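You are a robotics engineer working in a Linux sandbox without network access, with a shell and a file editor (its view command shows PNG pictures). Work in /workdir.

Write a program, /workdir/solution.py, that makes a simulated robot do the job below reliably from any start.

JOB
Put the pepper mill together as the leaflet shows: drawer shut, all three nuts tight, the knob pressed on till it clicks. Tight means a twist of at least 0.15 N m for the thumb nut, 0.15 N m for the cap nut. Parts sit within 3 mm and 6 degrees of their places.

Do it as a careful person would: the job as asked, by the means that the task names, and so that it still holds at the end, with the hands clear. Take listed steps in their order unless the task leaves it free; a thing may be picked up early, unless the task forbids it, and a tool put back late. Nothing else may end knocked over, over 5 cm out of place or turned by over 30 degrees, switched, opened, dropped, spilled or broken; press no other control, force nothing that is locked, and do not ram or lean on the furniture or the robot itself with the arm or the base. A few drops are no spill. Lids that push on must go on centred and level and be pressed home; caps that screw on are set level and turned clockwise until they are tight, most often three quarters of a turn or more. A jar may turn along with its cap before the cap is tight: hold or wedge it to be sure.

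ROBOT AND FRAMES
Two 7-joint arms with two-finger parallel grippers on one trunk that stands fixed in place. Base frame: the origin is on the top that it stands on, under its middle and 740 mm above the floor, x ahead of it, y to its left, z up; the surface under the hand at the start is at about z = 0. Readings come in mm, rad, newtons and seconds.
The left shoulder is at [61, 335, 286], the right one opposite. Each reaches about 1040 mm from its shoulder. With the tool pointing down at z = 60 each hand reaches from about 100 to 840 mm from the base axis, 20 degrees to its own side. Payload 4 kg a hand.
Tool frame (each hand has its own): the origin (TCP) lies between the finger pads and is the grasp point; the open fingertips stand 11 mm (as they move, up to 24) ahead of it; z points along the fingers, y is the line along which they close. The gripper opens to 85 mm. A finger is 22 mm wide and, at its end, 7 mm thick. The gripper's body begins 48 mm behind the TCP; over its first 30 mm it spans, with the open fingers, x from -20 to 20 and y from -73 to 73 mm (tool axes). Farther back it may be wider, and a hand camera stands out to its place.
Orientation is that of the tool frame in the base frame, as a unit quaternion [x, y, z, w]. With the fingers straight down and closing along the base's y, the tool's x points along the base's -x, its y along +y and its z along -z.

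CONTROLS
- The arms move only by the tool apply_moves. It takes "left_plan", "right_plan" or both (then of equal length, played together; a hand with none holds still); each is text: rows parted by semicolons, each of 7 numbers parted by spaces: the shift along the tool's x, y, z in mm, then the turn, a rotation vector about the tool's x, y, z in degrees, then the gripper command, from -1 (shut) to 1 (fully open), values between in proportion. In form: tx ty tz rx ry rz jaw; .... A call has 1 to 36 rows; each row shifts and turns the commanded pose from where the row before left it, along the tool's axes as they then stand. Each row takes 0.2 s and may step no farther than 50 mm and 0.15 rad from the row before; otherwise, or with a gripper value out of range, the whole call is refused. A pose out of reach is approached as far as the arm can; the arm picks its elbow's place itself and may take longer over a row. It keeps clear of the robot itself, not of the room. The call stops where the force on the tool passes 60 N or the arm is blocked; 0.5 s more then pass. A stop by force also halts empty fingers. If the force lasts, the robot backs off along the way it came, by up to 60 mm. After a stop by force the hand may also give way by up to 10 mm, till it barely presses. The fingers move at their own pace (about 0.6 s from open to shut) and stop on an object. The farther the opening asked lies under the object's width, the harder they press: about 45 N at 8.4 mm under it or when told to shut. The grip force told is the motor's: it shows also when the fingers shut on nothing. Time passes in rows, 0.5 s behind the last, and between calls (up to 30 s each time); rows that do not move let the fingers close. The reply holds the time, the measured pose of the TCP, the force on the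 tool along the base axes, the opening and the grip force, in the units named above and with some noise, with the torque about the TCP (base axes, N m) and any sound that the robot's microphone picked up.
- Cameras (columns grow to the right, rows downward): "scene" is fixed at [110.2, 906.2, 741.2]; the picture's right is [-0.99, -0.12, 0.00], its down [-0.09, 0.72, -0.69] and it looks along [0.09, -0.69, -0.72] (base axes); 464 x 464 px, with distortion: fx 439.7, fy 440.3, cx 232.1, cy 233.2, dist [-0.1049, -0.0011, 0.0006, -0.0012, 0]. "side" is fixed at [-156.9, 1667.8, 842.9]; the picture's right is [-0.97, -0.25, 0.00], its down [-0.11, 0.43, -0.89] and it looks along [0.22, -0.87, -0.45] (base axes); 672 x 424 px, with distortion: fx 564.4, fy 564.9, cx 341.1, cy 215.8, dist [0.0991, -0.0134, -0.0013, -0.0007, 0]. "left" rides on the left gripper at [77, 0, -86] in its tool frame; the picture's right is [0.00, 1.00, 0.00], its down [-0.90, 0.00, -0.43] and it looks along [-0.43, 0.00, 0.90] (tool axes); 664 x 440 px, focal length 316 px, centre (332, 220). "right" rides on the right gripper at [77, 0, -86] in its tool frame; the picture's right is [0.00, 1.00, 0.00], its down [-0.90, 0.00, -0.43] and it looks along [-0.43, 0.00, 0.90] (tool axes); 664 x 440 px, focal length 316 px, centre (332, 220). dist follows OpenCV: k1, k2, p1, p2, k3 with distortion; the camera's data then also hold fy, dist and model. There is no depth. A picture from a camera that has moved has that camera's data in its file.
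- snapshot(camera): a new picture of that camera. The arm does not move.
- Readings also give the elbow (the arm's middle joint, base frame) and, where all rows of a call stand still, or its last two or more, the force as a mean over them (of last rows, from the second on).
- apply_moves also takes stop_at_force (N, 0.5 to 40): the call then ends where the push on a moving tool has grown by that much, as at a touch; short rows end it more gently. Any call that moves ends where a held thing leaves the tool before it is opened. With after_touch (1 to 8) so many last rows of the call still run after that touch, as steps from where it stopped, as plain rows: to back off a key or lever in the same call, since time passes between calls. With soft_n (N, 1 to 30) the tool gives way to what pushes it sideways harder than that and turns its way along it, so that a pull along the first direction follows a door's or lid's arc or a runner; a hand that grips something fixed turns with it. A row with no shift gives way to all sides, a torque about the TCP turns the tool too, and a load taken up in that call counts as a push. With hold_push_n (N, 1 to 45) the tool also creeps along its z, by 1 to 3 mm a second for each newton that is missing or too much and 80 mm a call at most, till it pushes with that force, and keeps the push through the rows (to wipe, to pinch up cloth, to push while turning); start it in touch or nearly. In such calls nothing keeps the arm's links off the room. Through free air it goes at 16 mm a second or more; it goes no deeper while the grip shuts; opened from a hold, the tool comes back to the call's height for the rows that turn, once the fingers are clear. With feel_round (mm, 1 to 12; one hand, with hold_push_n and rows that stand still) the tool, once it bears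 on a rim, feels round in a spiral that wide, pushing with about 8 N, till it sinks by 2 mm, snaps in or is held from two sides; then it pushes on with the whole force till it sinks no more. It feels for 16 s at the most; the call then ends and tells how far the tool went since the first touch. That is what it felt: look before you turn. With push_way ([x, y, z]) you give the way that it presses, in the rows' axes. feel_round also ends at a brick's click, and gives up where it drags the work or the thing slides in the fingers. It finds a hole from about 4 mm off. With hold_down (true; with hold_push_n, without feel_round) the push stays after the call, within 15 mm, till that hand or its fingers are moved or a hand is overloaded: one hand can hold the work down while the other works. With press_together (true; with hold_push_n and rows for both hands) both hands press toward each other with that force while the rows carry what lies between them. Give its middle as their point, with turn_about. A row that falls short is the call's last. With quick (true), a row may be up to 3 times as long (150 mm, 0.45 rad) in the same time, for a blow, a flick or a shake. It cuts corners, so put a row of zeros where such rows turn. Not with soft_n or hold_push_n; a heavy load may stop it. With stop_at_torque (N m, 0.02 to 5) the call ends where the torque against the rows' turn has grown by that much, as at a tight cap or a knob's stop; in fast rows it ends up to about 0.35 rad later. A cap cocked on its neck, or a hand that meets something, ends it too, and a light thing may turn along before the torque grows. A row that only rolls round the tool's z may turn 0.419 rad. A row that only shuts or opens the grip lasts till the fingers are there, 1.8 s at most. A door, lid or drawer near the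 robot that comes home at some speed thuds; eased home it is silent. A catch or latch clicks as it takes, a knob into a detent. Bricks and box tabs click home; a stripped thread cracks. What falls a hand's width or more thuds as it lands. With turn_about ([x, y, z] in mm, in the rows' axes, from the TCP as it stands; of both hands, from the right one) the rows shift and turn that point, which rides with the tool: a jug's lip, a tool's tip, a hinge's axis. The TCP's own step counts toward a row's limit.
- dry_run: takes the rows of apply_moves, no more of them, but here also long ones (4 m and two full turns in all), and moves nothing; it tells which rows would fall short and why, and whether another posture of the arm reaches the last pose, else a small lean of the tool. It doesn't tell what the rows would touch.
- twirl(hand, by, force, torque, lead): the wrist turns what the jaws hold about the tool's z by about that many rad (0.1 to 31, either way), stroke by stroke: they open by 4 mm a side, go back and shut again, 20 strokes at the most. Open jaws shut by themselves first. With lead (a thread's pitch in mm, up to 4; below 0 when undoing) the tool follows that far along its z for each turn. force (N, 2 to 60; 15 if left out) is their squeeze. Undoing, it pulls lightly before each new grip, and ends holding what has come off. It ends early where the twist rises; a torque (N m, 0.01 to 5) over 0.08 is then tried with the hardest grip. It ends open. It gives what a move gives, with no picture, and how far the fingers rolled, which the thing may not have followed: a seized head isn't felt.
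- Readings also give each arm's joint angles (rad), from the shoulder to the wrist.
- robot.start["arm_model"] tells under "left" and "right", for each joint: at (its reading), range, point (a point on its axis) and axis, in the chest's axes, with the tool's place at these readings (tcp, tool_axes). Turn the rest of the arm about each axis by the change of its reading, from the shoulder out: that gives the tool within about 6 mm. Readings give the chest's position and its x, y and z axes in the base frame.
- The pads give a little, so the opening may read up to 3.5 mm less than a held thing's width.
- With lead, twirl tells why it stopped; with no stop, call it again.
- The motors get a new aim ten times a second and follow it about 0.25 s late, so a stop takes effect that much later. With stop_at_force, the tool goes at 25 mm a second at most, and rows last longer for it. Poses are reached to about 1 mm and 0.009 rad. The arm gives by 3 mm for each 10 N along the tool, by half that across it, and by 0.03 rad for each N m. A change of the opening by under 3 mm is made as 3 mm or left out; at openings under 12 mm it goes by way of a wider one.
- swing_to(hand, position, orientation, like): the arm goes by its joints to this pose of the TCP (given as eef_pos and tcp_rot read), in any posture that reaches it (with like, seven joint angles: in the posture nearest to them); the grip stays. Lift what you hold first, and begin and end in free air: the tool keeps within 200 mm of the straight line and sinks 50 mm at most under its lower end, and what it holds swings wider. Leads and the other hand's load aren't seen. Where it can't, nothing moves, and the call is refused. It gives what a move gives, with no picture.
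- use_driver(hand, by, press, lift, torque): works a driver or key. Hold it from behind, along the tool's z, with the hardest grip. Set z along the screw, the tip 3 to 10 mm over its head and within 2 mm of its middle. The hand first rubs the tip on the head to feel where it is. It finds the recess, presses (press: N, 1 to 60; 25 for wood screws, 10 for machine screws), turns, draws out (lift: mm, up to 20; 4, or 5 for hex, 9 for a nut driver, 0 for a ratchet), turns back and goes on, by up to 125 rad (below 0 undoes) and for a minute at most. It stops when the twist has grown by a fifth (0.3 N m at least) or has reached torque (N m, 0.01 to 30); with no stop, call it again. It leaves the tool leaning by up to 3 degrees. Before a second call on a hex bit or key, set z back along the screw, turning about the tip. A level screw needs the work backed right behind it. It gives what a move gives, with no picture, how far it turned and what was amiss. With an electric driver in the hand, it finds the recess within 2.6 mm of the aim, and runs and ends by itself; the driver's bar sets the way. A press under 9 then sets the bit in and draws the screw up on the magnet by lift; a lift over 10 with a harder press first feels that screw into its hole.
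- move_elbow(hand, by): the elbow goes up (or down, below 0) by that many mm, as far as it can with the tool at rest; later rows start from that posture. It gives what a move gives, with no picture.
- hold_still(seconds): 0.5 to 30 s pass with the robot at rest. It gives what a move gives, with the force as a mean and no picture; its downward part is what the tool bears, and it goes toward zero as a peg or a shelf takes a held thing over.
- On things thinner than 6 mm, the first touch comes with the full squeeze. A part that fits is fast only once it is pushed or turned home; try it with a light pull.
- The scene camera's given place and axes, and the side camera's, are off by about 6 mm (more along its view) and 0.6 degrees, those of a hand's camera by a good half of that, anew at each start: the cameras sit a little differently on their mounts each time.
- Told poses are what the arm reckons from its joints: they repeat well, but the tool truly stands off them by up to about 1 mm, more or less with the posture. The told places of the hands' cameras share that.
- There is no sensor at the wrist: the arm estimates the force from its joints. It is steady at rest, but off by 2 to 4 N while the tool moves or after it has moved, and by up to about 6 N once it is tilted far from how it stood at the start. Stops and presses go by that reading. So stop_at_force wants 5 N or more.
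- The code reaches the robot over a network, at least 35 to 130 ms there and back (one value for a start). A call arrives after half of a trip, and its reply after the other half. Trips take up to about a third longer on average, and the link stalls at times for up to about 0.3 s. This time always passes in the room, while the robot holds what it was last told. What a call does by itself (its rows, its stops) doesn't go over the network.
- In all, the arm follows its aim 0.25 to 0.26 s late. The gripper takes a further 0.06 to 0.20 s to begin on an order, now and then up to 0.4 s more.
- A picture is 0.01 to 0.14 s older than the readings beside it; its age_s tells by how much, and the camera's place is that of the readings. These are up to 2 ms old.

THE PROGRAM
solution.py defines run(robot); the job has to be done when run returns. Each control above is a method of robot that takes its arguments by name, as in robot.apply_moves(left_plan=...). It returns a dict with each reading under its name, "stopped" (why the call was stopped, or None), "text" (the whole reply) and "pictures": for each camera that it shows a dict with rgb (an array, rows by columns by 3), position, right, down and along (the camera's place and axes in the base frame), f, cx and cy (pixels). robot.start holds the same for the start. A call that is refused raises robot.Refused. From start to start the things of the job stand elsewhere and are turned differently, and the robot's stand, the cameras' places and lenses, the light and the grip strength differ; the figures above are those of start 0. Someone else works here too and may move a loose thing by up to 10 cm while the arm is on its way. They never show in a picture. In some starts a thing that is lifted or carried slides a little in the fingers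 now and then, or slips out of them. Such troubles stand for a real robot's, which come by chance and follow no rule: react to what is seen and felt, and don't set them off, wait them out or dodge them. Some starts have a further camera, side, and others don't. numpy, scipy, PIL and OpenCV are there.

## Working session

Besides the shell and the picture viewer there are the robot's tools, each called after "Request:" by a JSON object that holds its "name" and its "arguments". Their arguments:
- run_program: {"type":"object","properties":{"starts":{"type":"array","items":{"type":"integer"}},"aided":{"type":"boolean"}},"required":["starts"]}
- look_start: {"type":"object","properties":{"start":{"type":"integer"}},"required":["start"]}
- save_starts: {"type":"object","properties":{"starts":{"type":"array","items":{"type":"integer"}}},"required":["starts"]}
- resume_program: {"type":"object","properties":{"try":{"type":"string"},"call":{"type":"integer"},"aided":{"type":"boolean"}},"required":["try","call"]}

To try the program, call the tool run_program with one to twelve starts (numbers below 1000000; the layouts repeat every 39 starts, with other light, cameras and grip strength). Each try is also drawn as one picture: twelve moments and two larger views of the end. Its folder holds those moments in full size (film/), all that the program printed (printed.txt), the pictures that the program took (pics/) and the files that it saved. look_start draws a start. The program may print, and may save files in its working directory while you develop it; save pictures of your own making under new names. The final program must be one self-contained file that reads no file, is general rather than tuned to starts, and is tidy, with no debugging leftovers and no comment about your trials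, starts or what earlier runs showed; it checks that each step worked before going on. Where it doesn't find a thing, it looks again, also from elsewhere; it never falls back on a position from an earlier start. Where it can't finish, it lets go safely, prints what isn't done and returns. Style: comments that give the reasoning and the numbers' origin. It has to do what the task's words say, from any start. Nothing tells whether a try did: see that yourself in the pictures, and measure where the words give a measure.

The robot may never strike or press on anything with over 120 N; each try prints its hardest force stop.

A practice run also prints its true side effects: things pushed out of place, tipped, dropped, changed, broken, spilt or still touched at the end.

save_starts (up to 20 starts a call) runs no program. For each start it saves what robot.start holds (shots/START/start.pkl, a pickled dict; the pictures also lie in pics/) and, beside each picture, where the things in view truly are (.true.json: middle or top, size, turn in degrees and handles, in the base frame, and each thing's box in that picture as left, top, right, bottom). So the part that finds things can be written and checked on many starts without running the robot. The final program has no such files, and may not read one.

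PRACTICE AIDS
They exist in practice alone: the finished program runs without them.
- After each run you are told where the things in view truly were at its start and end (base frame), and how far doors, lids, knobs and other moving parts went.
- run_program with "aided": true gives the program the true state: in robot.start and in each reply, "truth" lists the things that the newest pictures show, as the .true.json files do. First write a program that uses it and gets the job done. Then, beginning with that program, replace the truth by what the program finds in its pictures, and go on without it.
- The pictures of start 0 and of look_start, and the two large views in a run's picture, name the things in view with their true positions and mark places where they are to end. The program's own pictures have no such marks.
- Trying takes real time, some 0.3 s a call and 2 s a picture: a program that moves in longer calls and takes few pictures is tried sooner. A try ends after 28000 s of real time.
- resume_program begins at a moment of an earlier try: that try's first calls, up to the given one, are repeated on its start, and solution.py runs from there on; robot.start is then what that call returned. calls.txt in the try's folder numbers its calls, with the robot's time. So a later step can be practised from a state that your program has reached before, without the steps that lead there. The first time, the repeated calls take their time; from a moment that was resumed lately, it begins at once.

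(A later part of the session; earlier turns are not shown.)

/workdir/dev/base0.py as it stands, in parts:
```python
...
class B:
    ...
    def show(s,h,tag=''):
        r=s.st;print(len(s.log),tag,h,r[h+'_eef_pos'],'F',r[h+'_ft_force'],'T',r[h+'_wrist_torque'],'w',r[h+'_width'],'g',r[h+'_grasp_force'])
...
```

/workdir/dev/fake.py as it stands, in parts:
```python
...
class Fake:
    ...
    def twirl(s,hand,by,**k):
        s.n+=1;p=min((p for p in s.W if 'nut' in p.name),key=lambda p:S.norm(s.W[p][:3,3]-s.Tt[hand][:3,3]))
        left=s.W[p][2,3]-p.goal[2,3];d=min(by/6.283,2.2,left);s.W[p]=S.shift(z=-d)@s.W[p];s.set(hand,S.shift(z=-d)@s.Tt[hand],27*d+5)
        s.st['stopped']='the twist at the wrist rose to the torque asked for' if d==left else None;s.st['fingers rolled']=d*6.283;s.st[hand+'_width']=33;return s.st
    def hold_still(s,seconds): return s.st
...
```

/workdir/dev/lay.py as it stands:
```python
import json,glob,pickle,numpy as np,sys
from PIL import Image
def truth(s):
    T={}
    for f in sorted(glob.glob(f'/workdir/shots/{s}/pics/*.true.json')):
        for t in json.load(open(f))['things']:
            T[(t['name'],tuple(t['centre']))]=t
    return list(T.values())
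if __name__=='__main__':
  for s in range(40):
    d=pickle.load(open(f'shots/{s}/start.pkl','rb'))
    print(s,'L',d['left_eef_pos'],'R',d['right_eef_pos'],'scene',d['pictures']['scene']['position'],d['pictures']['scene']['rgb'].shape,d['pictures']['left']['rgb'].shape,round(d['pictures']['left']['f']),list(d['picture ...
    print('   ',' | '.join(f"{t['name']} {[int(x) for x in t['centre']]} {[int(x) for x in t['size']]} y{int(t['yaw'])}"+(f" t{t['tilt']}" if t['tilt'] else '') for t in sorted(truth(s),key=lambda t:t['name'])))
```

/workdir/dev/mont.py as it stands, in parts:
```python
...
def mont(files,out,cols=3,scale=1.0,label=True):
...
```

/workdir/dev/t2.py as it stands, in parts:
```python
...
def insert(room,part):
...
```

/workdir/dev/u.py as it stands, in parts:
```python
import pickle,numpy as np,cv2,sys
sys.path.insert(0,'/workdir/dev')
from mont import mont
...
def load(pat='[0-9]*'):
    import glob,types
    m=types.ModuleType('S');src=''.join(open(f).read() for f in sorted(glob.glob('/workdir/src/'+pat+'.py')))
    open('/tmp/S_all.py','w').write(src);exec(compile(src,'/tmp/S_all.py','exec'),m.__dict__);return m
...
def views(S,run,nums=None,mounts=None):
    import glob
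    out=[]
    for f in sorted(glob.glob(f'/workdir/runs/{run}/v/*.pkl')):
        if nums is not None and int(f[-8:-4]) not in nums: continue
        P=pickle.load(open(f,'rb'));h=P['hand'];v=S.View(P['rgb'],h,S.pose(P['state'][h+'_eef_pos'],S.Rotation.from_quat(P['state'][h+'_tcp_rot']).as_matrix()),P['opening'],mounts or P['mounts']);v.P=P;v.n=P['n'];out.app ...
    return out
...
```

```bash
cd /workdir; cat dev/mont.py; cat > dev/show.py <<'E'
import sys; sys.path.insert(0,'/workdir/dev')
from u import *
S=load()
ims=[]
for a in sys.argv[1:]:
    run,ns=a.split(':'); r,s=run.split('/')
    for v in views(S,f'{int(r):03d}_start{s}',[int(n) for n in ns.split(',')]):
        im=v.rgb.copy();cv2.putText(im,f'{s}:{v.n}',(5,20),0,.6,(255,0,0),2);ims.append(im)
mont(ims,'/workdir/pics/show.png',2 if len(ims)<5 else 3)
E
python dev/show.py 9/4:111,116,148,155; for s in 8 12 27 31 1 19 0; do echo "## $s"; awk '/===== slide_drawer/{p=1} /===== stack/{p=0} p' runs/009_start$s/log.txt | grep -B2 -A5 "stop_at_force': 7" | grep -E "load|force': 7|case|PRINT|SPOT" | cut -c1-200| head -14; done
```

```text
import sys
from PIL import Image, ImageDraw
def mont(files,out,cols=3,scale=1.0,label=True):
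    ims=[Image.open(f).convert('RGB') if isinstance(f,str) else Image.fromarray(f) for f in files]
    ims=[i.resize((int(i.width*scale),int(i.height*scale)),Image.LANCZOS) for i in ims]
    w=max(i.width for i in ims);h=max(i.height for i in ims)
    M=Image.new('RGB',(w*cols,h*((len(ims)+cols-1)//cols)))
    for k,i in enumerate(ims):
        if label: ImageDraw.Draw(i).text((2,2),'/'.join(files[k].split('/')[-3:]) if isinstance(files[k],str) else str(k),fill=(255,255,0))
        M.paste(i,(k%cols*w,k//cols*h))
    M.save(out)
if __name__=='__main__':
    mont(sys.argv[4:],sys.argv[1],int(sys.argv[2]),float(sys.argv[3]))
## 8
   # load drawer True 0.79 0.81 [-0.39, 0.23, 0.2] [0.32, -0.1, 0.01] before [0.4, -1.3, 0.3] 1 after [0.4, -0.9, 0.1]
126 224s apply l {'stop_at_force': 7}[209.7, 38.1, 48.8] yaw-131.0 tilt0.6 F[-0.4, 0.2, -2.0] Tz-0.02 w17.6 q3=-0.04 q7=1.17 !! stopped in row 5 (left hand): the force on the tool changed by as much a
   # PRINT slide_drawer: the drawer has caught
   # load drawer True 0.74 0.83 [-0.44, 0.3, 0.17] [0.24, -0.06, 0.02] before [-0.0, -1.6, -0.3] 1 after [-0.0, -1.1, -0.5]
188 298s apply l {'stop_at_force': 7}[213.6, 42.2, 49.1] yaw-130.9 tilt0.2 F[-0.1, 2.1, 0.4] Tz-0.12 w17.6 q3=-0.04 q7=1.17 !! stopped in row 4 (left hand): the force on the tool changed by as much as
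   # PRINT slide_drawer: the drawer has caught
   # load drawer True 0.76 0.88 [-0.4, 0.32, 0.19] [0.33, -0.11, -0.14] before [-0.2, -1.7, 0.1] 1 after [-0.3, -1.3, -0.1]
282 412s apply l {'stop_at_force': 7}[216.0, 47.6, 49.4] yaw-131.5 tilt0.4 F[-1.5, 0.8, -2.1] Tz-0.05 w17.6 q3=-0.04 q7=1.20 !! stopped in row 4 (left hand): the force on the tool changed by as much a
   # PRINT slide_drawer: the drawer has caught
   # PRINT Not done: drawer, ring burr, shaft, hopper, bridge, thumb nut 1, thumb nut 2, spacer, crank, cap nut, knob
## 12
   # load drawer True 0.76 0.82 [0.3, -0.01, 0.11] [-0.5, -0.06, 0.24] before [-1.1, -1.4, 0.3] 0 after [-1.2, -1.5, 0.2]
135 240s apply l {'stop_at_force': 7}[249.0, -243.9, 48.4] yaw-131.6 tilt0.9 F[-3.7, -3.0, -0.1] Tz-0.04 w17.5 q3=-0.05 q7=1.00 
   # PRINT slide_drawer: the case is not where it was
   # load drawer True 0.73 0.83 [0.37, -0.05, 0.3] [-0.42, -0.04, -0.12] before [-1.1, 0.4, -0.6] 0 after [-1.2, 0.2, -0.9]
196 320s apply l {'stop_at_force': 7}[250.0, -241.0, 49.7] yaw-131.1 tilt0.6 F[-1.8, -2.1, -0.4] Tz-0.21 w17.5 q3=-0.04 q7=1.00 
   # PRINT slide_drawer: the case is not where it was
   # load drawer False 0.73 0.86 [-0.99, 0.61, 1.83] [-0.73, -0.12, -0.04] before [-0.7, -0.2, 0.1] 0 after [-0.3, 1.2, -1.7]
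   # OVERRULE load
257 400s apply l {'stop_at_force': 7}[251.3, -239.6, 48.7] yaw-131.2 tilt0.2 F[-0.9, -1.2, -1.3] Tz-0.13 w17.5 q3=-0.05 q7=1.01 
   # PRINT slide_drawer: the case is not where it was
   # load drawer True 0.75 0.84 [0.06, 0.27, 0.27] [-0.32, -0.13, -0.26] before [-0.9, -0.9, 0.2] 0 after [-1.1, -0.6, -0.0]
298 455s apply l {'stop_at_force': 7}[254.2, -240.2, 50.1] yaw-129.4 tilt0.1 F[-3.6, -4.6, 1.2] Tz-0.25 w17.5 q3=-0.05 q7=0.98 
   # PRINT slide_drawer: the case is not where it was
   # load drawer True 0.69 0.89 [0.24, -0.04, 0.23] [-0.31, -0.04, 0.06] before [-0.7, 0.4, 0.2] 0 after [-0.8, 0.3, -0.0]
## 27
   # load drawer True 0.75 0.85 [-0.0, 0.15, 0.08] [0.13, 0.01, -0.19] before [-0.4, -0.7, -0.1] 1 after [-0.3, -0.8, -0.2]
106 187s apply l {'stop_at_force': 7}[376.0, 231.2, 48.7] yaw45.3 tilt0.3 F[1.2, 0.8, -0.1] Tz0.21 w17.7 q3=0.03 q7=-1.06 !! stopped in row 6 (left hand): the force on the tool changed by as much as w
   # PRINT slide_drawer: the drawer has caught
   # load drawer True 0.78 0.86 [-0.11, 0.18, 0.07] [0.09, 0.03, -0.17] before [-0.2, -0.5, 0.1] 1 after [-0.2, -0.7, 0.1]
138 226s apply l {'stop_at_force': 7}[366.8, 220.0, 48.4] yaw45.0 tilt0.3 F[1.1, 1.2, 0.7] Tz0.02 w17.7 q3=0.02 q7=-1.12 !! stopped in row 8 (left hand): the force on the tool changed by as much as wa
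   # PRINT slide_drawer: the drawer has caught
   # load drawer True 0.81 0.83 [-0.01, 0.05, 0.24] [-0.19, -0.01, -0.03] before [0.5, 0.2, 0.0] 0 after [0.5, 0.1, -0.2]
215 328s apply r {'stop_at_force': 7}[330.6, 185.9, 48.3] yaw45.2 tilt0.3 F[2.4, -0.5, -0.1] Tz-0.03 w17.7 q3=0.00 q7=-0.29 
   # case [0.97] moved [-0.0, 1.19, 0.11] [-1.0, -1.5, -1.0] 
## 31
   # load drawer True 0.81 0.82 [0.04, -0.11, 0.19] [-0.3, -0.01, -0.05] before [1.0, -1.6, 0.3] 0 after [1.1, -1.5, 0.1]
158 281s apply l {'stop_at_force': 7}[202.8, -147.9, 50.2] yaw-94.0 tilt0.4 F[-0.3, -4.3, -0.7] Tz-0.15 w17.6 q3=-0.04 q7=0.32 
   # case [1.0] moved [-0.01, -9.74, -0.03] [-6.1, -70.5, -1.0] 
## 1
   # load drawer True 0.75 0.9 [-0.02, 0.27, 0.21] [-0.16, -0.09, -0.09] before [-1.0, 1.2, -0.8] 0 after [-0.8, 1.1, -1.0]
162 268s apply r {'stop_at_force': 7}[344.9, 68.0, 48.8] yaw86.6 tilt0.4 F[-0.1, 2.1, -1.9] Tz-0.09 w17.7 q3=-0.03 q7=0.53 !! stopped in row 11 (right hand): the force on the tool changed by as much a
   # PRINT slide_drawer: the drawer has caught
   # load drawer True 0.79 0.87 [0.09, -0.22, 0.13] [-0.11, -0.05, 0.06] before [-0.5, 0.7, 0.4] 0 after [-0.7, 0.8, 0.3]
260 395s apply r {'stop_at_force': 7}[328.6, -13.8, 48.2] yaw91.1 tilt0.3 F[0.0, 1.1, -2.1] Tz-0.17 w17.7 q3=-0.04 q7=0.68 
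   # case [1.0] moved [0.1, 3.57, -1.66] [-0.1, -0.7, -1.0] 
## 19
   # load drawer True 0.84 0.86 [0.35, -0.15, 0.14] [-0.3, -0.03, 0.2] before [-0.1, -0.4, -0.5] 0 after [-0.2, -0.6, -0.6]
127 221s apply l {'stop_at_force': 7}[295.2, 168.3, 48.8] yaw-142.1 tilt0.2 F[-1.7, 1.2, -0.6] Tz-0.07 w17.6 q3=-0.02 q7=1.83 
   # case [1.0] moved [0.01, 0.67, -0.6] [0.9, 0.7, -1.0] 
## 0
   # load drawer True 0.76 0.86 [0.11, -0.18, 0.16] [-0.14, -0.07, -0.09] before [-0.2, -1.0, -0.4] 0 after [-0.1, -1.1, -0.6]
129 222s apply l {'stop_at_force': 7}[357.4, 63.3, 49.1] yaw-90.5 tilt0.6 F[1.7, -0.1, -1.6] Tz-0.09 w17.7 q3=-0.01 q7=0.83 
   # OVERRULE case
   # case [0.0] moved [0.0, 0.0, 0.0] [-0.3, -0.4, -1.0] 
```

View /workdir/pics/show.png

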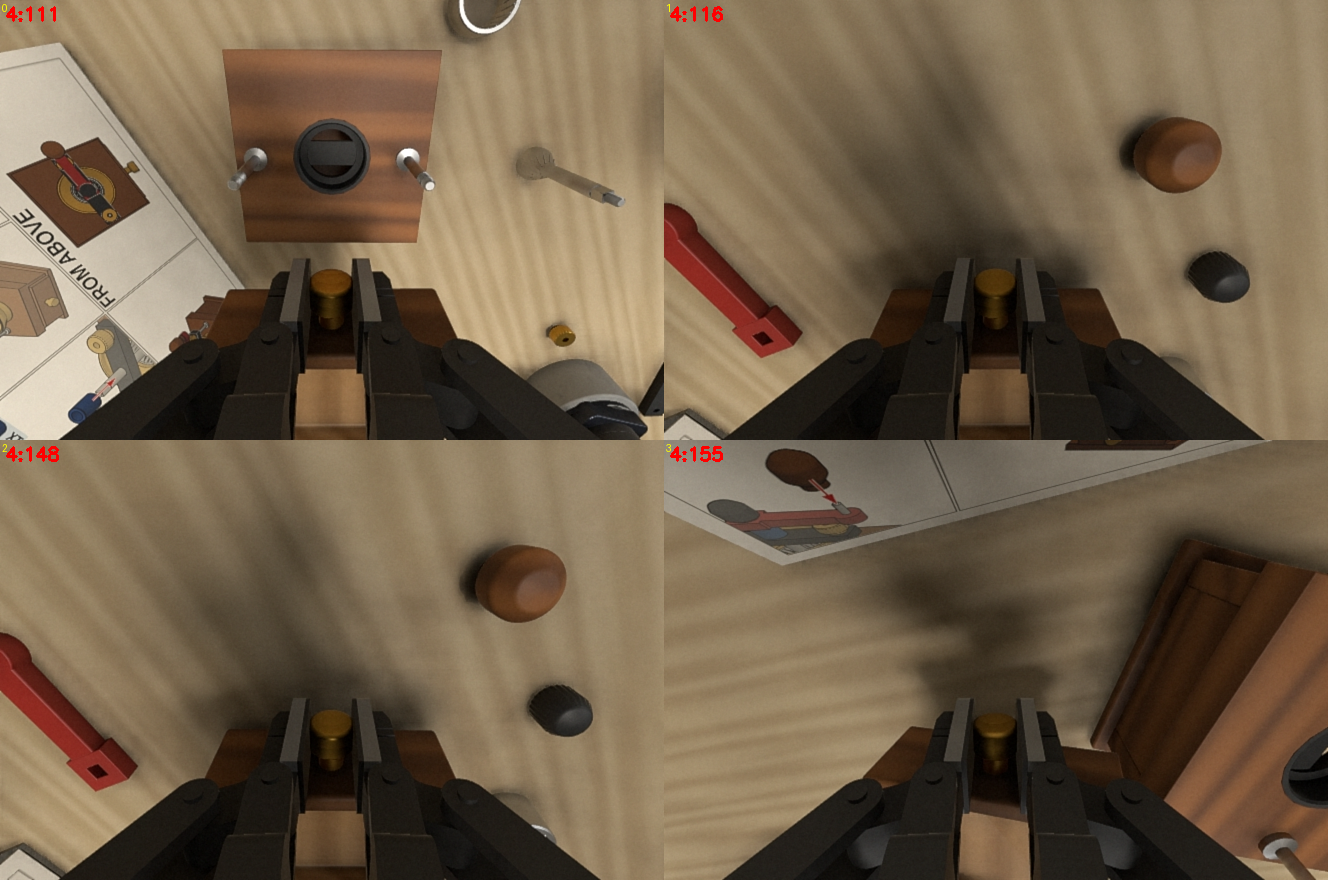

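```bash
cd /workdir; cat > dev/sec.sh <<'E'
#!/bin/bash
# sec.sh run/start from to
r=$(printf "%03d" ${1%/*}); awk -v a="$2" -v b="$3" '$0~a{p=1} p&&$0~b{exit} p' /workdir/runs/${r}_start${1#*/}/log.txt | sed "s/{'stop_at_force': \([0-9]*\)}/F\1 /; s/stopped in row \([0-9]*\) ([a-z ]*): the force on the tool changed.*/STOP \1/; s/, / /g; s/ q3=[-0-9.]* q7=[-0-9.]*//" | cut -c1-${W:-190}
E
chmod +x dev/sec.sh; dev/sec.sh 9/31 "^150 " "===== stack"| head -70
```

```text
150 268s swing l [213.5 -0.3 177.5] yaw-93.4 tilt0.2 F[0.1 -0.8 -0.8] Tz0.14 w17.6 
151 268s apply l [213.3 0.0 177.5] yaw-93.5 tilt0.2 F[0.3 -0.8 -0.7] Tz0.14 w17.6 
152 snap left
   # load drawer True 0.8 0.87 [0.5 -0.74 0.25] [-0.41 0.01 0.09] before [-0.2 -0.5 -0.6] 0 after [0.5 -0.9 -0.9]
   # case [0.91] moved [-0.36 -0.18 -0.39] [-0.4 0.2 -1.0] 
153 271s swing l [212.6 0.1 300.1] yaw-93.5 tilt0.2 F[-0.7 0.1 -1.2] Tz-0.09 w17.6 
154 273s swing l [198.7 -211.5 120.4] yaw-94.0 tilt0.3 F[0.5 -1.0 -0.9] Tz0.00 w17.6 
155 275s apply l [198.2 -211.6 47.9] yaw-94.0 tilt0.3 F[0.6 -0.8 -0.6] Tz-0.05 w17.6 
156 276s apply l [198.3 -211.7 48.4] yaw-94.0 tilt0.3 F[0.8 -0.9 -0.4] Tz-0.06 w17.6 
157 snap left
   # load drawer True 0.81 0.82 [0.04 -0.11 0.19] [-0.3 -0.01 -0.05] before [1.0 -1.6 0.3] 0 after [1.1 -1.5 0.1]
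158 281s apply l F7 [202.8 -147.9 50.2] yaw-94.0 tilt0.4 F[-0.3 -4.3 -0.7] Tz-0.15 w17.6 
159 282s apply l [202.8 -147.8 50.2] yaw-94.0 tilt0.4 F[0.1 -4.5 -0.5] Tz-0.15 w17.6 
160 snap left
   # case [1.0] moved [-0.01 -9.74 -0.03] [-6.1 -70.5 -1.0] 
161 283s apply l [204.0 -126.4 49.0] yaw-94.0 tilt0.4 F[-1.7 -4.9 -0.3] Tz-0.05 w17.6 
162 285s apply l [204.8 -116.4 48.6] yaw-94.0 tilt0.4 F[-2.2 -4.1 0.4] Tz0.02 w17.6 
163 286s apply l [205.2 -114.2 47.4] yaw-94.0 tilt0.4 F[-1.5 -0.6 0.7] Tz-0.12 w33.1 
164 288s apply l [205.1 -114.6 108.2] yaw-94.0 tilt0.6 F[0.6 0.4 0.1] Tz0.04 w33.1 
165 288s swing l [205.2 -115.8 106.3] yaw-94.0 tilt0.2 F[0.8 0.8 -0.6] Tz0.09 w33.1 
166 290s apply l [206.0 -115.4 106.0] yaw-94.0 tilt0.2 F[0.3 0.5 -0.3] Tz0.07 w60.4 
167 290s apply l [206.0 -115.4 106.0] yaw-94.0 tilt0.2 F[0.1 0.5 -0.3] Tz0.07 w60.4 
168 snap left
   # PRINT slide_drawer: the case is not where it was
169 293s swing l [312.2 118.4 300.8] yaw-39.7 tilt0.1 F[-0.8 -0.3 -1.2] Tz0.14 w60.4 
170 295s apply l [312.2 117.9 300.1] yaw-39.8 tilt0.1 F[-0.4 -0.4 -0.9] Tz0.14 w85.2 
171 296s apply l [312.2 117.9 300.1] yaw-39.8 tilt0.1 F[-0.7 -0.4 -1.0] Tz0.14 w85.2 
172 snap left
   # SPOT case False [218.0 64.0 0.0 0.0 0.0 -4.0] was [210.87 -37.57 0.0 -0.04 0.03 -3.86]
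173 298s swing l [212.3 -14.1 105.8] yaw-94.0 tilt0.2 F[-0.9 0.3 -0.6] Tz-0.07 w85.2 
174 300s apply l [212.3 -14.0 105.8] yaw-94.0 tilt0.2 F[-0.8 0.5 -0.6] Tz-0.07 w60.4 
175 300s apply l [212.3 -14.0 105.8] yaw-94.0 tilt0.2 F[-0.8 0.4 -0.6] Tz-0.07 w60.4 
176 snap left
   # case [0.77] moved [0.56 0.8 -0.15] [0.6 0.8 -1.0] 
   # fitted drawer [0.32] [-0.0 2.97 -0.0 -0.0 -0.0 -0.0] true off [-9.1 -103.0 -7.8] 0
```

```bash
cd /workdir; for s in 4 19 27 1 0; do echo "## $s $(grep TIGHT runs/009_start$s/log.txt)"; W=400 dev/sec.sh 9/$s "===== thumb" "===== stack" | grep -E "twirl|fitted|PRINT|SPOT|# case" | awk '/# case/{ split($0,a,"moved "); split(a[2],b,"]"); n=split(substr(b[1],2),c," "); if (c[1]^2+c[2]^2+c[3]^2>2) print "  case moved",b[1]; next} {print}' | sed "s/{'by': \([0-9.]*\) .*lead': 1.0}/by\1/; s/tilt[0-9.]* //; s/fingers rolled/rolled/" | cut -c1-230; done
```

```text
## 4    # TIGHT 0.8
   # fitted thumb nut 1 [0.95] [1.05 0.17 -0.5 0.06 -0.56 -0.0] true off [0.5 0.6 0.1] 0
   # fitted thumb nut 1 [0.87] [0.06 0.05 -2.2 -0.0 0.0 0.0] true off [0.4 -0.3 0.1] 0
422 680s twirl r {'by': np.float64(19.81) 'force': 20 'torque': 0.8 'lead': 1.0}[402.9 -164.6 138.2] yaw160.9 F[-0.2 -3.2 0.9] Tz0.10 w32.3 !! rolled: 17.802 | strokes: 6
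   # fitted thumb nut 1 [0.84] [0.19 0.06 -2.76 -0.0 0.0 0.0] true off [-0.3 0.1 -0.8] 0
   # fitted thumb nut 2 [0.97] [1.02 -0.08 0.54 -0.27 0.76 -0.0] true off [-0.3 -0.1 0.2] 0
   # fitted thumb nut 2 [0.96] [-0.16 0.11 -2.02 -0.0 -0.0 0.0] true off [-0.1 0.1 0.2] 0
459 806s twirl r by31.0[313.4 -191.0 138.3] yaw153.8 F[-0.5 -2.3 2.0] Tz0.20 w32.3 !! rolled: 17.977 | strokes: 6
  case moved [-1.29 0.87 -0.6
   # fitted thumb nut 2 [0.91] [-0.05 0.11 -2.77 -0.0 0.0 -0.0] true off [-0.5 0.1 -0.8] 0
468 893s twirl r by31.0[310.9 -189.5 136.8] yaw154.1 F[0.0 -2.5 1.2] Tz0.02 w32.3 !! rolled: 17.977 | strokes: 6
  case moved [-1.14 1.08 -0.41
   # fitted thumb nut 2 [0.91] [-0.06 0.14 -2.98 -0.0 -0.0 -0.0] true off [-0.0 0.1 -1.0] 0
477 932s twirl r by31.0[309.7 -188.9 134.4] yaw-122.9 F[-1.0 -3.8 1.5] Tz0.19 w33.3 !! rolled: 3.159 | strokes: 3 | stopped: it turns too hard or the strokes slip at about 0.32 N m
  case moved [1.13 0.94 -2.61
   # fitted thumb nut 2 [0.86] [-0.01 0.09 -0.5 -0.0 0.0 -0.0] true off [-0.3 -0.1 2.0] 0
   # fitted thumb nut 1 [0.97] [0.06 0.08 -0.45 -0.0 0.0 0.0] true off [-0.4 -0.1 2.0] 0
489 1027s twirl r by31.0[402.0 -166.4 135.3] yaw-125.0 F[0.5 -3.4 1.4] Tz0.15 w32.3 !! rolled: 16.511 | strokes: 7
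   # fitted thumb nut 1 [0.9] [0.08 0.09 -2.48 -0.0 0.0 0.0] true off [-0.1 0.0 -0.6] 0
497 1067s twirl r by31.0[401.8 -166.9 133.3] yaw-139.4 F[-2.2 -2.6 2.2] Tz0.09 w0.0 !! rolled: 4.59 | strokes: 2 | stopped: the grip shut on nothing
   # SPOT case False [346.0 -138.0 0.0 0.0 0.0 -47.0] was [357.24 -176.23 0.0 -0.0 0.0 12.82]
   # PRINT thumb_nuts: the case is not where it was
   # fitted thumb nut 1 [0.98] [-0.01 0.12 0.27 -0.0 -0.0 0.0] true off [-0.5 -0.4 1.9] 0
   # fitted thumb nut 1 [0.93] [-0.02 0.11 -0.04 -0.0 -0.0 0.0] true off [-0.5 -0.4 1.7] 0
511 1114s twirl r by31.0[373.4 -172.1 134.3] yaw-9.6 F[-2.5 -1.8 2.1] Tz0.23 w0.0 !! rolled: 2.915 | strokes: 2 | stopped: the grip shut on nothing
   # SPOT case False [336.0 -125.0 0.0 0.0 0.0 -71.0] was [346.03 -138.09 -0.0 -0.0 -0.0 -46.82]
   # PRINT thumb_nuts: the case is not where it was
   # fitted thumb nut 1 [0.96] [-0.07 0.03 -0.19 -0.0 -0.0 0.0] true off [0.5 -0.9 1.7] 0
   # fitted thumb nut 1 [0.94] [-0.08 0.04 -0.02 -0.0 -0.0 0.0] true off [0.4 -0.9 1.9] 0
524 1150s twirl r by31.0[348.0 -167.2 134.3] yaw-14.2 F[-1.8 -1.9 1.9] Tz0.16 w0.0 !! rolled: 3.002 | strokes: 2 | stopped: the grip shut on nothing
   # SPOT case False [331.0 -115.0 0.0 0.0 0.0 -95.0] was [336.2 -124.76 -0.0 -0.0 0.0 -70.47]
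   # PRINT thumb_nuts: the case is not where it was
   # fitted thumb nut 1 [0.97] [-0.1 0.07 0.38 -0.0 -0.0 -0.0] true off [0.3 -0.0 1.9] 0
   # fitted thumb nut 1 [0.96] [-0.18 0.19 -0.08 -0.0 -0.0 -0.0] true off [0.4 0.2 1.5] 0
537 1205s twirl r by31.0[328.0 -153.8 134.1] yaw-41.9 F[-0.9 -4.3 2.4] Tz-0.04 w0.0 !! rolled: 5.62 | strokes: 3 | stopped: the grip shut on nothing
   # SPOT case False [347.0 -213.0 0.0 0.0 0.0 91.0] was [330.33 -114.33 0.0 0.0 0.0 -94.66]
   # PRINT thumb_nuts: the case is not where it was
   # fitted thumb nut 1 [0.88] [0.18 -0.1 -1.1 0.0 0.0 0.0] true off [-0.1 0.3 1.6] 0
   # fitted thumb nut 1 [0.85] [0.18 -0.14 -0.01 0.0 0.0 0.0] true off [-0.3 0.5 2.7] 0
551 1266s twirl r by31.0[348.8 -167.3 134.7] yaw-117.1 F[-0.7 -2.5 3.2] Tz0.09 w32.3 !! rolled: 6.754 | strokes: 6 | stopped: it turns too hard or the strokes slip at about 0.46 N m
  case moved [0.32 0.05 -3.0
   # fitted thumb nut 1 [0.92] [0.18 -0.14 0.21 0.0 0.0 -0.0] true off [0.3 0.2 2.7] 0
## 19    # TIGHT 0.35
   # fitted thumb nut 1 [0.92] [0.94 -0.25 -0.8 0.13 -0.48 0.0] true off [-0.2 -0.7 0.1] 0
   # fitted thumb nut 1 [0.98] [0.11 0.08 -1.8 -0.0 0.0 -0.0] true off [-0.3 -0.2 0.1] 0
272 476s twirl l {'by': np.float64(22.11) 'force': 20 'torque': 0.35 'lead': 1.0}[418.5 206.0 138.4] yaw115.6 F[-0.7 1.9 -0.2] Tz-0.02 w32.8 !! rolled: 17.802 | strokes: 6
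   # fitted thumb nut 1 [0.92] [0.23 0.09 -3.06 -0.0 0.0 -0.0] true off [-0.6 0.1 -1.1] 0
282 506s twirl l {'by': np.float64(2.88) 'force': 20 'torque': 0.35 'lead': 1.0}[418.7 205.9 139.0] yaw-109.3 F[0.0 1.2 2.1] Tz0.02 w32.5 !! rolled: 2.88 | strokes: 2
   # fitted thumb nut 1 [0.93] [0.33 0.11 -0.82 -0.0 0.0 -0.0] true off [-0.2 -0.7 2.0] 0
   # fitted thumb nut 2 [0.98] [0.59 -0.11 0.12 0.47 0.47 -0.0] true off [-0.4 -0.5 0.2] 0
   # fitted thumb nut 2 [0.87] [0.1 0.11 -2.16 -0.0 0.0 -0.0] true off [-0.1 -0.3 0.2] 0
318 622s twirl l by31.0[361.6 279.8 138.5] yaw115.2 F[1.5 1.5 -0.6] Tz-0.01 w32.8 !! rolled: 17.977 | strokes: 6
   # fitted thumb nut 2 [0.96] [0.06 0.11 -2.77 0.0 0.0 -0.0] true off [-0.3 0.2 -0.6] 0
327 706s twirl l by31.0[361.1 281.1 136.6] yaw115.5 F[0.5 2.0 -0.5] Tz0.04 w32.8 !! rolled: 17.977 | strokes: 6
   # fitted thumb nut 2 [0.9] [0.07 0.15 -2.87 -0.0 0.0 -0.0] true off [0.1 0.3 -0.9] 0
336 745s twirl l by31.0[361.1 281.1 134.7] yaw-127.6 F[0.9 1.4 1.7] Tz0.14 w32.5 !! rolled: 2.88 | strokes: 3 | stopped: it turns too hard or the strokes slip at about 0.30 N m
   # fitted thumb nut 2 [0.96] [-0.04 0.07 -0.29 0.0 -0.0 -0.0] true off [-0.2 0.1 2.0] 0
   # fitted thumb nut 1 [0.97] [0.18 0.12 0.62 -0.0 0.0 -0.0] true off [0.1 -0.1 2.8] 0
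349 835s twirl l by31.0[417.6 207.0 135.3] yaw-82.3 F[-0.1 1.5 0.0] Tz-0.01 w32.5 !! rolled: 14.783 | strokes: 7 | stopped: it turns too hard or the strokes slip at about 0.28 N m
   # fitted thumb nut 1 [0.97] [0.31 0.12 -2.71 -0.0 0.0 -0.0] true off [-0.1 -0.6 -0.8] 0
## 27    # TIGHT 0.35
   # fitted thumb nut 1 [0.97] [1.81 -0.1 1.57 0.49 0.96 -0.0] true off [-0.6 -0.0 -0.0] 0
   # fitted thumb nut 1 [0.99] [0.2 -0.04 -1.48 0.0 0.0 -0.0] true off [-0.1 -0.2 -0.0] 0
383 621s twirl r {'by': np.float64(24.3) 'force': 20 'torque': 0.35 'lead': 1.0}[212.9 133.4 141.0] yaw-93.5 F[1.5 0.5 0.8] Tz0.00 w32.5 !! rolled: 16.755 | strokes: 6
   # fitted thumb nut 1 [0.98] [0.2 0.0 -2.74 0.0 0.0 -0.0] true off [0.0 0.5 -1.5] 0
391 662s twirl r {'by': np.float64(7.07) 'force': 20 'torque': 0.35 'lead': 1.0}[212.8 133.5 139.5] yaw-78.2 F[1.7 -0.5 -0.4] Tz-0.10 w32.9 !! rolled: 7.069 | strokes: 3
   # fitted thumb nut 1 [1.0] [0.21 -0.01 -1.08 0.0 0.0 -0.0] true off [0.1 0.2 0.2] 0
   # fitted thumb nut 2 [0.83] [-1.24 0.01 0.94 -0.18 -2.0 -0.02] true off [1.3 0.2 0.2] 0
   # fitted thumb nut 2 [0.82] [0.03 -0.02 -1.36 -0.0 0.0 0.0] true off [0.6 0.9 0.2] 0
427 781s twirl l by31.0[279.1 69.7 141.4] yaw74.7 F[1.0 1.1 1.0] Tz0.02 w32.5 !! rolled: 17.977 | strokes: 6
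   # fitted thumb nut 2 [0.95] [0.07 -0.1 -2.78 0.0 0.0 0.0] true off [0.1 1.0 -1.4] 0
437 866s twirl l by31.0[279.7 69.1 137.8] yaw74.8 F[0.9 0.5 1.2] Tz0.15 w32.5 !! rolled: 17.977 | strokes: 6
   # fitted thumb nut 2 [0.89] [0.02 -0.06 -3.18 0.0 0.0 0.0] true off [0.0 0.8 -1.7] 0
446 906s twirl l by31.0[280.2 68.6 136.5] yaw143.4 F[1.3 0.7 2.1] Tz0.17 w32.9 !! rolled: 4.869 | strokes: 3 | stopped: the twist at the wrist rose to the torque asked for
   # fitted thumb nut 2 [0.79] [-0.15 -0.02 -0.8 0.0 -0.0 0.0] true off [0.3 0.4 1.5] 0
   # fitted thumb nut 1 [0.97] [0.2 -0.06 -0.07 0.0 0.0 0.0] true off [-0.2 0.7 1.3] 0
459 999s twirl r by31.0[214.6 131.2 137.9] yaw-92.9 F[1.5 -0.2 0.5] Tz0.01 w32.9 !! rolled: 13.614 | strokes: 5
   # fitted thumb nut 1 [0.97] [0.21 -0.1 -1.21 0.0 0.0 0.0] true off [0.2 0.4 0.4] 0
467 1082s twirl r by31.0[214.1 133.8 137.9] yaw-92.4 F[0.2 0.2 0.2] Tz0.11 w32.5 !! rolled: 13.614 | strokes: 5
   # fitted thumb nut 1 [0.97] [0.22 -0.09 -0.24 0.0 0.0 -0.0] true off [0.0 0.7 1.6] 0
475 1166s twirl r by31.0[213.8 134.1 136.9] yaw18.4 F[1.3 0.2 0.2] Tz0.07 w32.9 !! rolled: 8.517 | strokes: 8
   # fitted thumb nut 1 [0.97] [0.22 -0.04 0.07 0.0 0.0 -0.0] true off [-0.6 -0.3 1.8] 0
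482 1230s twirl r by31.0[213.2 134.3 137.6] yaw38.2 F[0.7 1.1 0.2] Tz-0.05 w32.5 !! rolled: 7.749 | strokes: 5 | stopped: it turns too hard or the strokes slip at about 0.34 N m
   # fitted thumb nut 1 [0.98] [0.22 -0.16 -0.03 0.0 0.0 0.0] true off [0.2 0.8 1.8] 0
## 1    # TIGHT 0.8
   # fitted thumb nut 1 [0.98] [-0.73 -0.15 0.02 0.21 -0.2 0.0] true off [0.2 0.4 0.2] 0
   # fitted thumb nut 1 [1.0] [-0.07 -0.17 -1.21 0.0 -0.0 -0.0] true off [0.3 0.1 0.2] 0
401 642s twirl l {'by': np.float64(25.29) 'force': 20 'torque': 0.8 'lead': 1.0}[284.2 -135.2 138.6] yaw90.6 F[0.6 0.8 0.0] Tz-0.05 w33.5 !! rolled: 17.453 | strokes: 6
   # fitted thumb nut 1 [0.99] [-0.08 -0.11 -3.03 0.0 -0.0 0.0] true off [1.0 1.1 -1.6] 0
410 684s twirl l {'by': np.float64(6.27) 'force': 20 'torque': 0.8 'lead': 1.0}[283.9 -135.0 138.2] yaw-168.5 F[0.4 -0.3 0.3] Tz-0.01 w32.5 !! rolled: 6.266 | strokes: 3
   # fitted thumb nut 1 [0.98] [-0.08 -0.17 -0.85 0.0 -0.0 -0.0] true off [-0.0 0.9 0.4] 0
   # PRINT thumb_nuts: the thumb nut 2 has slipped out of the right hand
   # PRINT thumb_nuts: not found: thumb nut 2
   # PRINT thumb_nuts: not found: thumb nut 2
   # PRINT thumb_nuts: not found: thumb nut 2
   # PRINT thumb_nuts: not found: thumb nut 2
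   # PRINT thumb_nuts: not found: thumb nut 2
   # PRINT thumb_nuts: not found: thumb nut 2
   # PRINT thumb_nuts: not found: thumb nut 2
   # PRINT Not done: thumb nut 1 thumb nut 2 spacer crank cap nut knob
## 0    # TIGHT 0.8
   # fitted thumb nut 1 [0.91] [0.6 -0.02 -0.82 0.68 -0.47 -0.01] true off [0.5 0.0 0.0] 0
   # fitted thumb nut 1 [0.96] [0.23 -0.03 -1.34 0.0 0.0 0.0] true off [0.2 0.0 0.0] 0
264 457s twirl l {'by': np.float64(25.55) 'force': 20 'torque': 0.8 'lead': 1.0}[405.6 181.7 140.3] yaw111.9 F[-0.8 1.2 -0.4] Tz0.02 w32.5 !! rolled: 17.802 | strokes: 6
   # fitted thumb nut 1 [0.95] [0.37 -0.16 -2.81 0.0 0.0 0.0] true off [0.3 0.4 -1.7] 0
274 503s twirl l {'by': np.float64(7.92) 'force': 20 'torque': 0.8 'lead': 1.0}[406.3 181.3 139.5] yaw137.5 F[-1.3 0.4 1.9] Tz-0.07 w32.8 !! rolled: 7.924 | strokes: 3
   # fitted thumb nut 1 [0.96] [0.29 -0.08 -1.43 -0.0 0.0 0.0] true off [-0.0 0.3 0.1] 0
   # SPOT thumb nut 2 False [209.0 299.0 0.0 0.0 0.0 -153.0] was [158.16 344.86 -0.0 -0.0 0.0 -161.0]
   # PRINT thumb_nuts: the thumb nut 2 or a neighbour of it has been moved
   # fitted thumb nut 1 [0.97] [0.19 -0.01 -0.38 -0.0 0.0 0.0] true off [0.1 0.6 1.6] 0
   # fitted thumb nut 2 [0.99] [-1.06 0.34 0.31 0.72 -0.85 0.0] true off [-0.3 0.4 -0.0] 0
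   # fitted thumb nut 2 [1.0] [-0.12 0.12 -1.04 -0.0 -0.0 0.0] true off [0.1 -0.1 -0.0] 0
325 648s twirl r by31.0[313.6 183.5 140.7] yaw-131.3 F[-0.1 -0.7 1.2] Tz-0.13 w32.5 !! rolled: 17.279 | strokes: 6
   # fitted thumb nut 2 [1.0] [0.0 0.27 -2.84 -0.0 0.0 -0.0] true off [0.8 0.9 -2.0] 0
334 732s twirl r by31.0[313.0 183.5 139.2] yaw-131.4 F[-0.2 0.3 1.3] Tz-0.11 w32.8 !! rolled: 17.279 | strokes: 6
   # fitted thumb nut 2 [1.0] [-0.23 -0.01 -2.78 -0.0 -0.0 -0.0] true off [-0.3 0.1 -2.2] 0
343 814s twirl r by31.0[312.4 183.6 138.2] yaw29.1 F[0.1 0.7 1.0] Tz-0.10 w32.5 !! rolled: 7.854 | strokes: 8 | stopped: it turns too hard or the strokes slip at about 0.42 N m
   # fitted thumb nut 2 [1.0] [-0.26 -0.02 -0.82 -0.0 -0.0 -0.0] true off [0.2 -0.5 0.6] 0
   # fitted thumb nut 1 [0.93] [0.16 -0.01 0.11 0.0 0.0 -0.0] true off [0.1 0.6 2.0] 0
357 917s twirl l by31.0[400.0 182.2 139.6] yaw-124.2 F[0.2 -0.2 -0.5] Tz-0.17 w32.5 !! rolled: 12.514 | strokes: 9
   # SPOT case False [369.0 216.0 0.0 0.0 0.0 -48.0] was [358.84 182.34 0.0 -0.09 0.01 -1.44]
   # PRINT thumb_nuts: the case is not where it was
   # fitted thumb nut 1 [0.92] [0.15 0.11 -1.11 -0.0 0.0 -0.0] true off [0.2 0.8 -0.2] 0
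   # fitted thumb nut 1 [0.98] [0.1 0.1 -0.06 -0.0 0.0 0.0] true off [0.2 0.7 1.0] 0
371 1028s twirl l by31.0[393.7 188.2 143.6] yaw114.6 F[-0.3 0.8 0.1] Tz-0.02 w79.3 !! rolled: 7.33 | strokes: 8 | stopped: it turns too hard or the strokes slip at about 0.38 N m
   # SPOT case False [409.0 233.0 0.0 0.0 0.0 -110.0] was [368.76 215.29 0.0 -0.0 0.0 -47.59]
   # PRINT thumb_nuts: the case is not where it was
   # fitted thumb nut 1 [0.96] [-0.07 0.05 0.14 -0.0 -0.0 -0.0] true off [-0.1 0.3 1.0] 0
   # fitted thumb nut 1 [0.97] [-0.09 -0.04 -0.06 -0.0 -0.0 -0.0] true off [-0.2 0.5 0.9] 0
386 1073s twirl l by31.0[388.9 201.4 138.6] yaw-56.0 F[0.4 0.5 0.6] Tz0.10 w0.0 !! rolled: 2.932 | strokes: 2 | stopped: the grip shut on nothing
   # SPOT case False [405.0 256.0 0.0 0.0 0.0 -130.0] was [409.14 232.65 0.0 -0.0 0.0 -110.28]
   # PRINT thumb_nuts: the case is not where it was
   # fitted thumb nut 1 [0.91] [-0.1 0.04 0.09 0.0 -0.0 0.0] true off [-0.4 0.4 0.9] 0
   # fitted thumb nut 1 [0.92] [-0.1 0.02 0.01 -0.0 -0.0 0.0] true off [-0.4 0.4 0.8] 0
399 1127s twirl l by31.0[371.9 224.0 138.2] yaw-88.5 F[-0.2 0.3 0.4] Tz0.04 w32.5 !! rolled: 5.411 | strokes: 5 | stopped: it turns too hard or the strokes slip at about 0.49 N m
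  case moved [-2.28 -1.86 -5.77
   # fitted thumb nut 1 [0.94] [-0.08 0.14 0.09 -0.0 -0.0 -0.0] true off [-0.0 0.3 0.8] 0
```

```bash
cd /workdir; for s in 4 19 27; do echo "## $s"; grep -m1 -B9 -A3 REFUSED runs/009_start$s/log.txt | cut -c1-170; done; grep -A12 -m3 REFUSED runs/009_start27/log.txt | tail -12 | cut -c1-150;  for s in 4 19 27; do grep -n -m2 -i "refus" runs/009_start$s/calls.txt | cut -c1-400; done; ls runs/009_start4; tail -3 runs/009_start4/calls.txt | cut -c1-400
```

```text
## 4
554 1278s swing r [346.1, -167.4, 166.1] yaw104.7 tilt0.2 F[-1.2, -3.4, 2.3] Tz-0.03 w32.3 q3=-0.03 q7=1.31 
555 1279s apply r [346.1, -167.4, 166.1] yaw104.7 tilt0.2 F[-1.2, -3.6, 2.4] Tz-0.02 w32.3 q3=-0.03 q7=1.31 
556 1280s apply r [346.1, -167.3, 166.1] yaw104.7 tilt0.2 F[-1.2, -3.5, 2.3] Tz-0.02 w32.3 q3=-0.03 q7=1.31 
557 snap right
   # case [0.89, 0.83] moved [0.32, 0.05, -3.0] [0.2, -0.2, -1.0] [1.12, 0.24]
   # fitted thumb nut 1 [0.92] [0.18, -0.14, 0.21, 0.0, 0.0, -0.0] true off [0.3, 0.2, 2.7] 0
   # ===== stack spacer
558 1281s apply r [346.1, -167.3, 166.1] yaw104.7 tilt0.2 F[-1.2, -3.5, 2.4] Tz-0.03 w32.3 q3=-0.03 q7=1.31 
559 1284s swing r [137.1, -71.1, 240.4] yaw121.9 tilt0.3 F[0.4, -3.4, 2.9] Tz0.00 w32.3 q3=-0.10 q7=0.85 
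   # REFUSED swing_to it found no way there; nothing moved
   # PRINT stack: swing_to was refused: it found no way there; nothing moved
   # REFUSED swing_to it found no way there; nothing moved
   # PRINT stack: swing_to was refused: it found no way there; nothing moved
## 19
496 1044s swing l [-193.0, 541.5, 300.0] yaw140.1 tilt0.1 F[0.8, 0.8, 1.7] Tz-0.14 w85.2 q3=0.13 q7=0.02 
497 1044s apply l [-192.7, 542.0, 300.0] yaw140.0 tilt0.2 F[0.7, 0.5, 1.6] Tz-0.15 w85.2 q3=0.13 q7=0.01 
498 snap left
499 1048s swing l [142.2, 791.9, 287.6] yaw79.5 tilt7.1 F[-0.4, 0.4, -0.1] Tz-0.10 w85.2 q3=0.09 q7=0.02 
500 1051s swing l [623.5, 534.6, 260.0] yaw19.9 tilt15.1 F[1.9, 0.6, 0.6] Tz0.00 w85.2 q3=-0.01 q7=0.00 
501 1052s apply l [623.4, 534.8, 259.8] yaw20.0 tilt15.2 F[1.9, 0.6, 0.5] Tz0.00 w85.2 q3=-0.01 q7=0.00 
502 snap left
503 1055s swing l [436.5, 111.8, 360.9] yaw-29.7 tilt7.6 F[2.9, 0.8, 0.2] Tz-0.08 w85.2 q3=-0.01 q7=-0.01 
504 1058s swing l [103.1, 84.2, 419.8] yaw-79.6 tilt0.1 F[2.0, 0.7, 1.3] Tz-0.08 w85.2 q3=-0.04 q7=0.01 
   # REFUSED swing_to it found no way there; nothing moved
   # PRINT fit_crank: swing_to was refused: it found no way there; nothing moved
505 1061s swing l [312.7, 118.3, 299.5] yaw-40.1 tilt0.1 F[0.8, 0.3, 0.9] Tz0.07 w85.2 q3=0.01 q7=0.01 
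506 1062s apply l [312.4, 118.1, 299.8] yaw-40.2 tilt0.1 F[0.8, 0.2, 0.8] Tz0.08 w85.2 q3=0.01 q7=0.00 
## 27
235 356s apply l [-32.3, -114.1, 67.5] yaw-80.1 tilt15.0 F[1.9, 1.8, 2.0] Tz0.19 w56.4 q3=-0.02 q7=-0.27 
236 357s apply l [-32.0, -114.4, 68.0] yaw-80.1 tilt14.9 F[1.9, 1.7, 1.7] Tz0.20 w56.4 q3=-0.02 q7=-0.27 
237 snap left
   # loose ring burr [0.85] [-0.6, -0.7, -0.0] 0
238 358s apply l [-32.4, -113.6, 63.8] yaw-80.1 tilt14.9 F[1.5, 2.2, 2.2] Tz0.22 w56.4 q3=-0.02 q7=-0.27 
239 360s apply l {'stop_at_force': 10}[-33.7, -104.6, 29.2] yaw-80.1 tilt15.0 F[1.8, 1.5, 2.8] Tz0.24 w56.4 q3=-0.02 q7=-0.27 
240 362s apply l [-33.6, -104.2, 29.1] yaw-80.1 tilt15.0 F[2.1, 1.7, 2.9] Tz0.28 w40.0 q3=-0.02 q7=-0.27 
241 363s apply l [-31.7, -114.2, 67.9] yaw-80.1 tilt15.0 F[0.9, 1.0, -1.0] Tz0.16 w40.0 q3=-0.03 q7=-0.28 
242 365s swing l [-1.5, -86.0, 400.6] yaw-83.2 tilt0.1 F[2.0, 0.9, -0.9] Tz0.03 w40.0 q3=-0.07 q7=-0.28 
   # REFUSED swing_to it found no way there; nothing moved
   # PRINT stack: swing_to was refused: it found no way there; nothing moved
   # REFUSED swing_to it found no way there; nothing moved
   # PRINT stack: swing_to was refused: it found no way there; nothing moved
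   # PRINT stack: swing_to was refused: it found no way there; nothing moved
243 369s swing l [156.7, -28.9, 67.6] yaw-30.0 tilt15.0 F[1.5, 0.6, 2.4] Tz0.30 w40.0 q3=-0.02 q7=-0.50 
244 370s apply l [156.6, -29.0, 67.6] yaw-30.1 tilt15.0 F[1.5, 0.6, 2.4] Tz0.31 w40.0 q3=-0.02 q7=-0.50 
245 snap left
   # load ring burr True 0.81 0.9 [-0.5, 0.28, 0.42] [0.01, 0.07, -0.02] before [-0.2, -0.2, 0.5] 0 after [-0.9, -0.2, 0.2]
246 372s apply l [148.8, -23.9, 39.1] yaw-30.1 tilt15.0 F[1.5, 1.0, 1.5] Tz0.14 w40.0 q3=-0.03 q7=-0.49 
247 374s apply l {'stop_at_force': 6}[148.6, -24.0, 29.2] yaw-30.1 tilt15.0 F[1.3, 1.8, 4.6] Tz0.35 w40.0 q3=-0.03 q7=-0.49 
248 375s apply l [148.7, -24.0, 28.0] yaw-30.1 tilt15.0 F[1.0, 1.0, 1.9] Tz0.21 w56.1 q3=-0.03 q7=-0.48 
249 376s apply l [157.2, -29.1, 68.6] yaw-30.0 tilt14.9 F[1.0, 1.0, -0.1] Tz0.11 w56.1 q3=-0.02 q7=-0.50 
250 377s apply l [157.0, -29.2, 68.1] yaw-30.1 tilt15.0 F[1.0, 0.9, 0.0] Tz0.11 w56.1 q3=-0.02 q7=-0.50 
251 snap left
   # loose ring burr [0.8] [-0.3, -0.6, -0.0] 0
calls.txt
film
film.png
log.txt
pics
printed.txt
solution.py
v
559 1283.5 s swing_to
560 1288.3 s swing_to
561 1291.5 s swing_to
```

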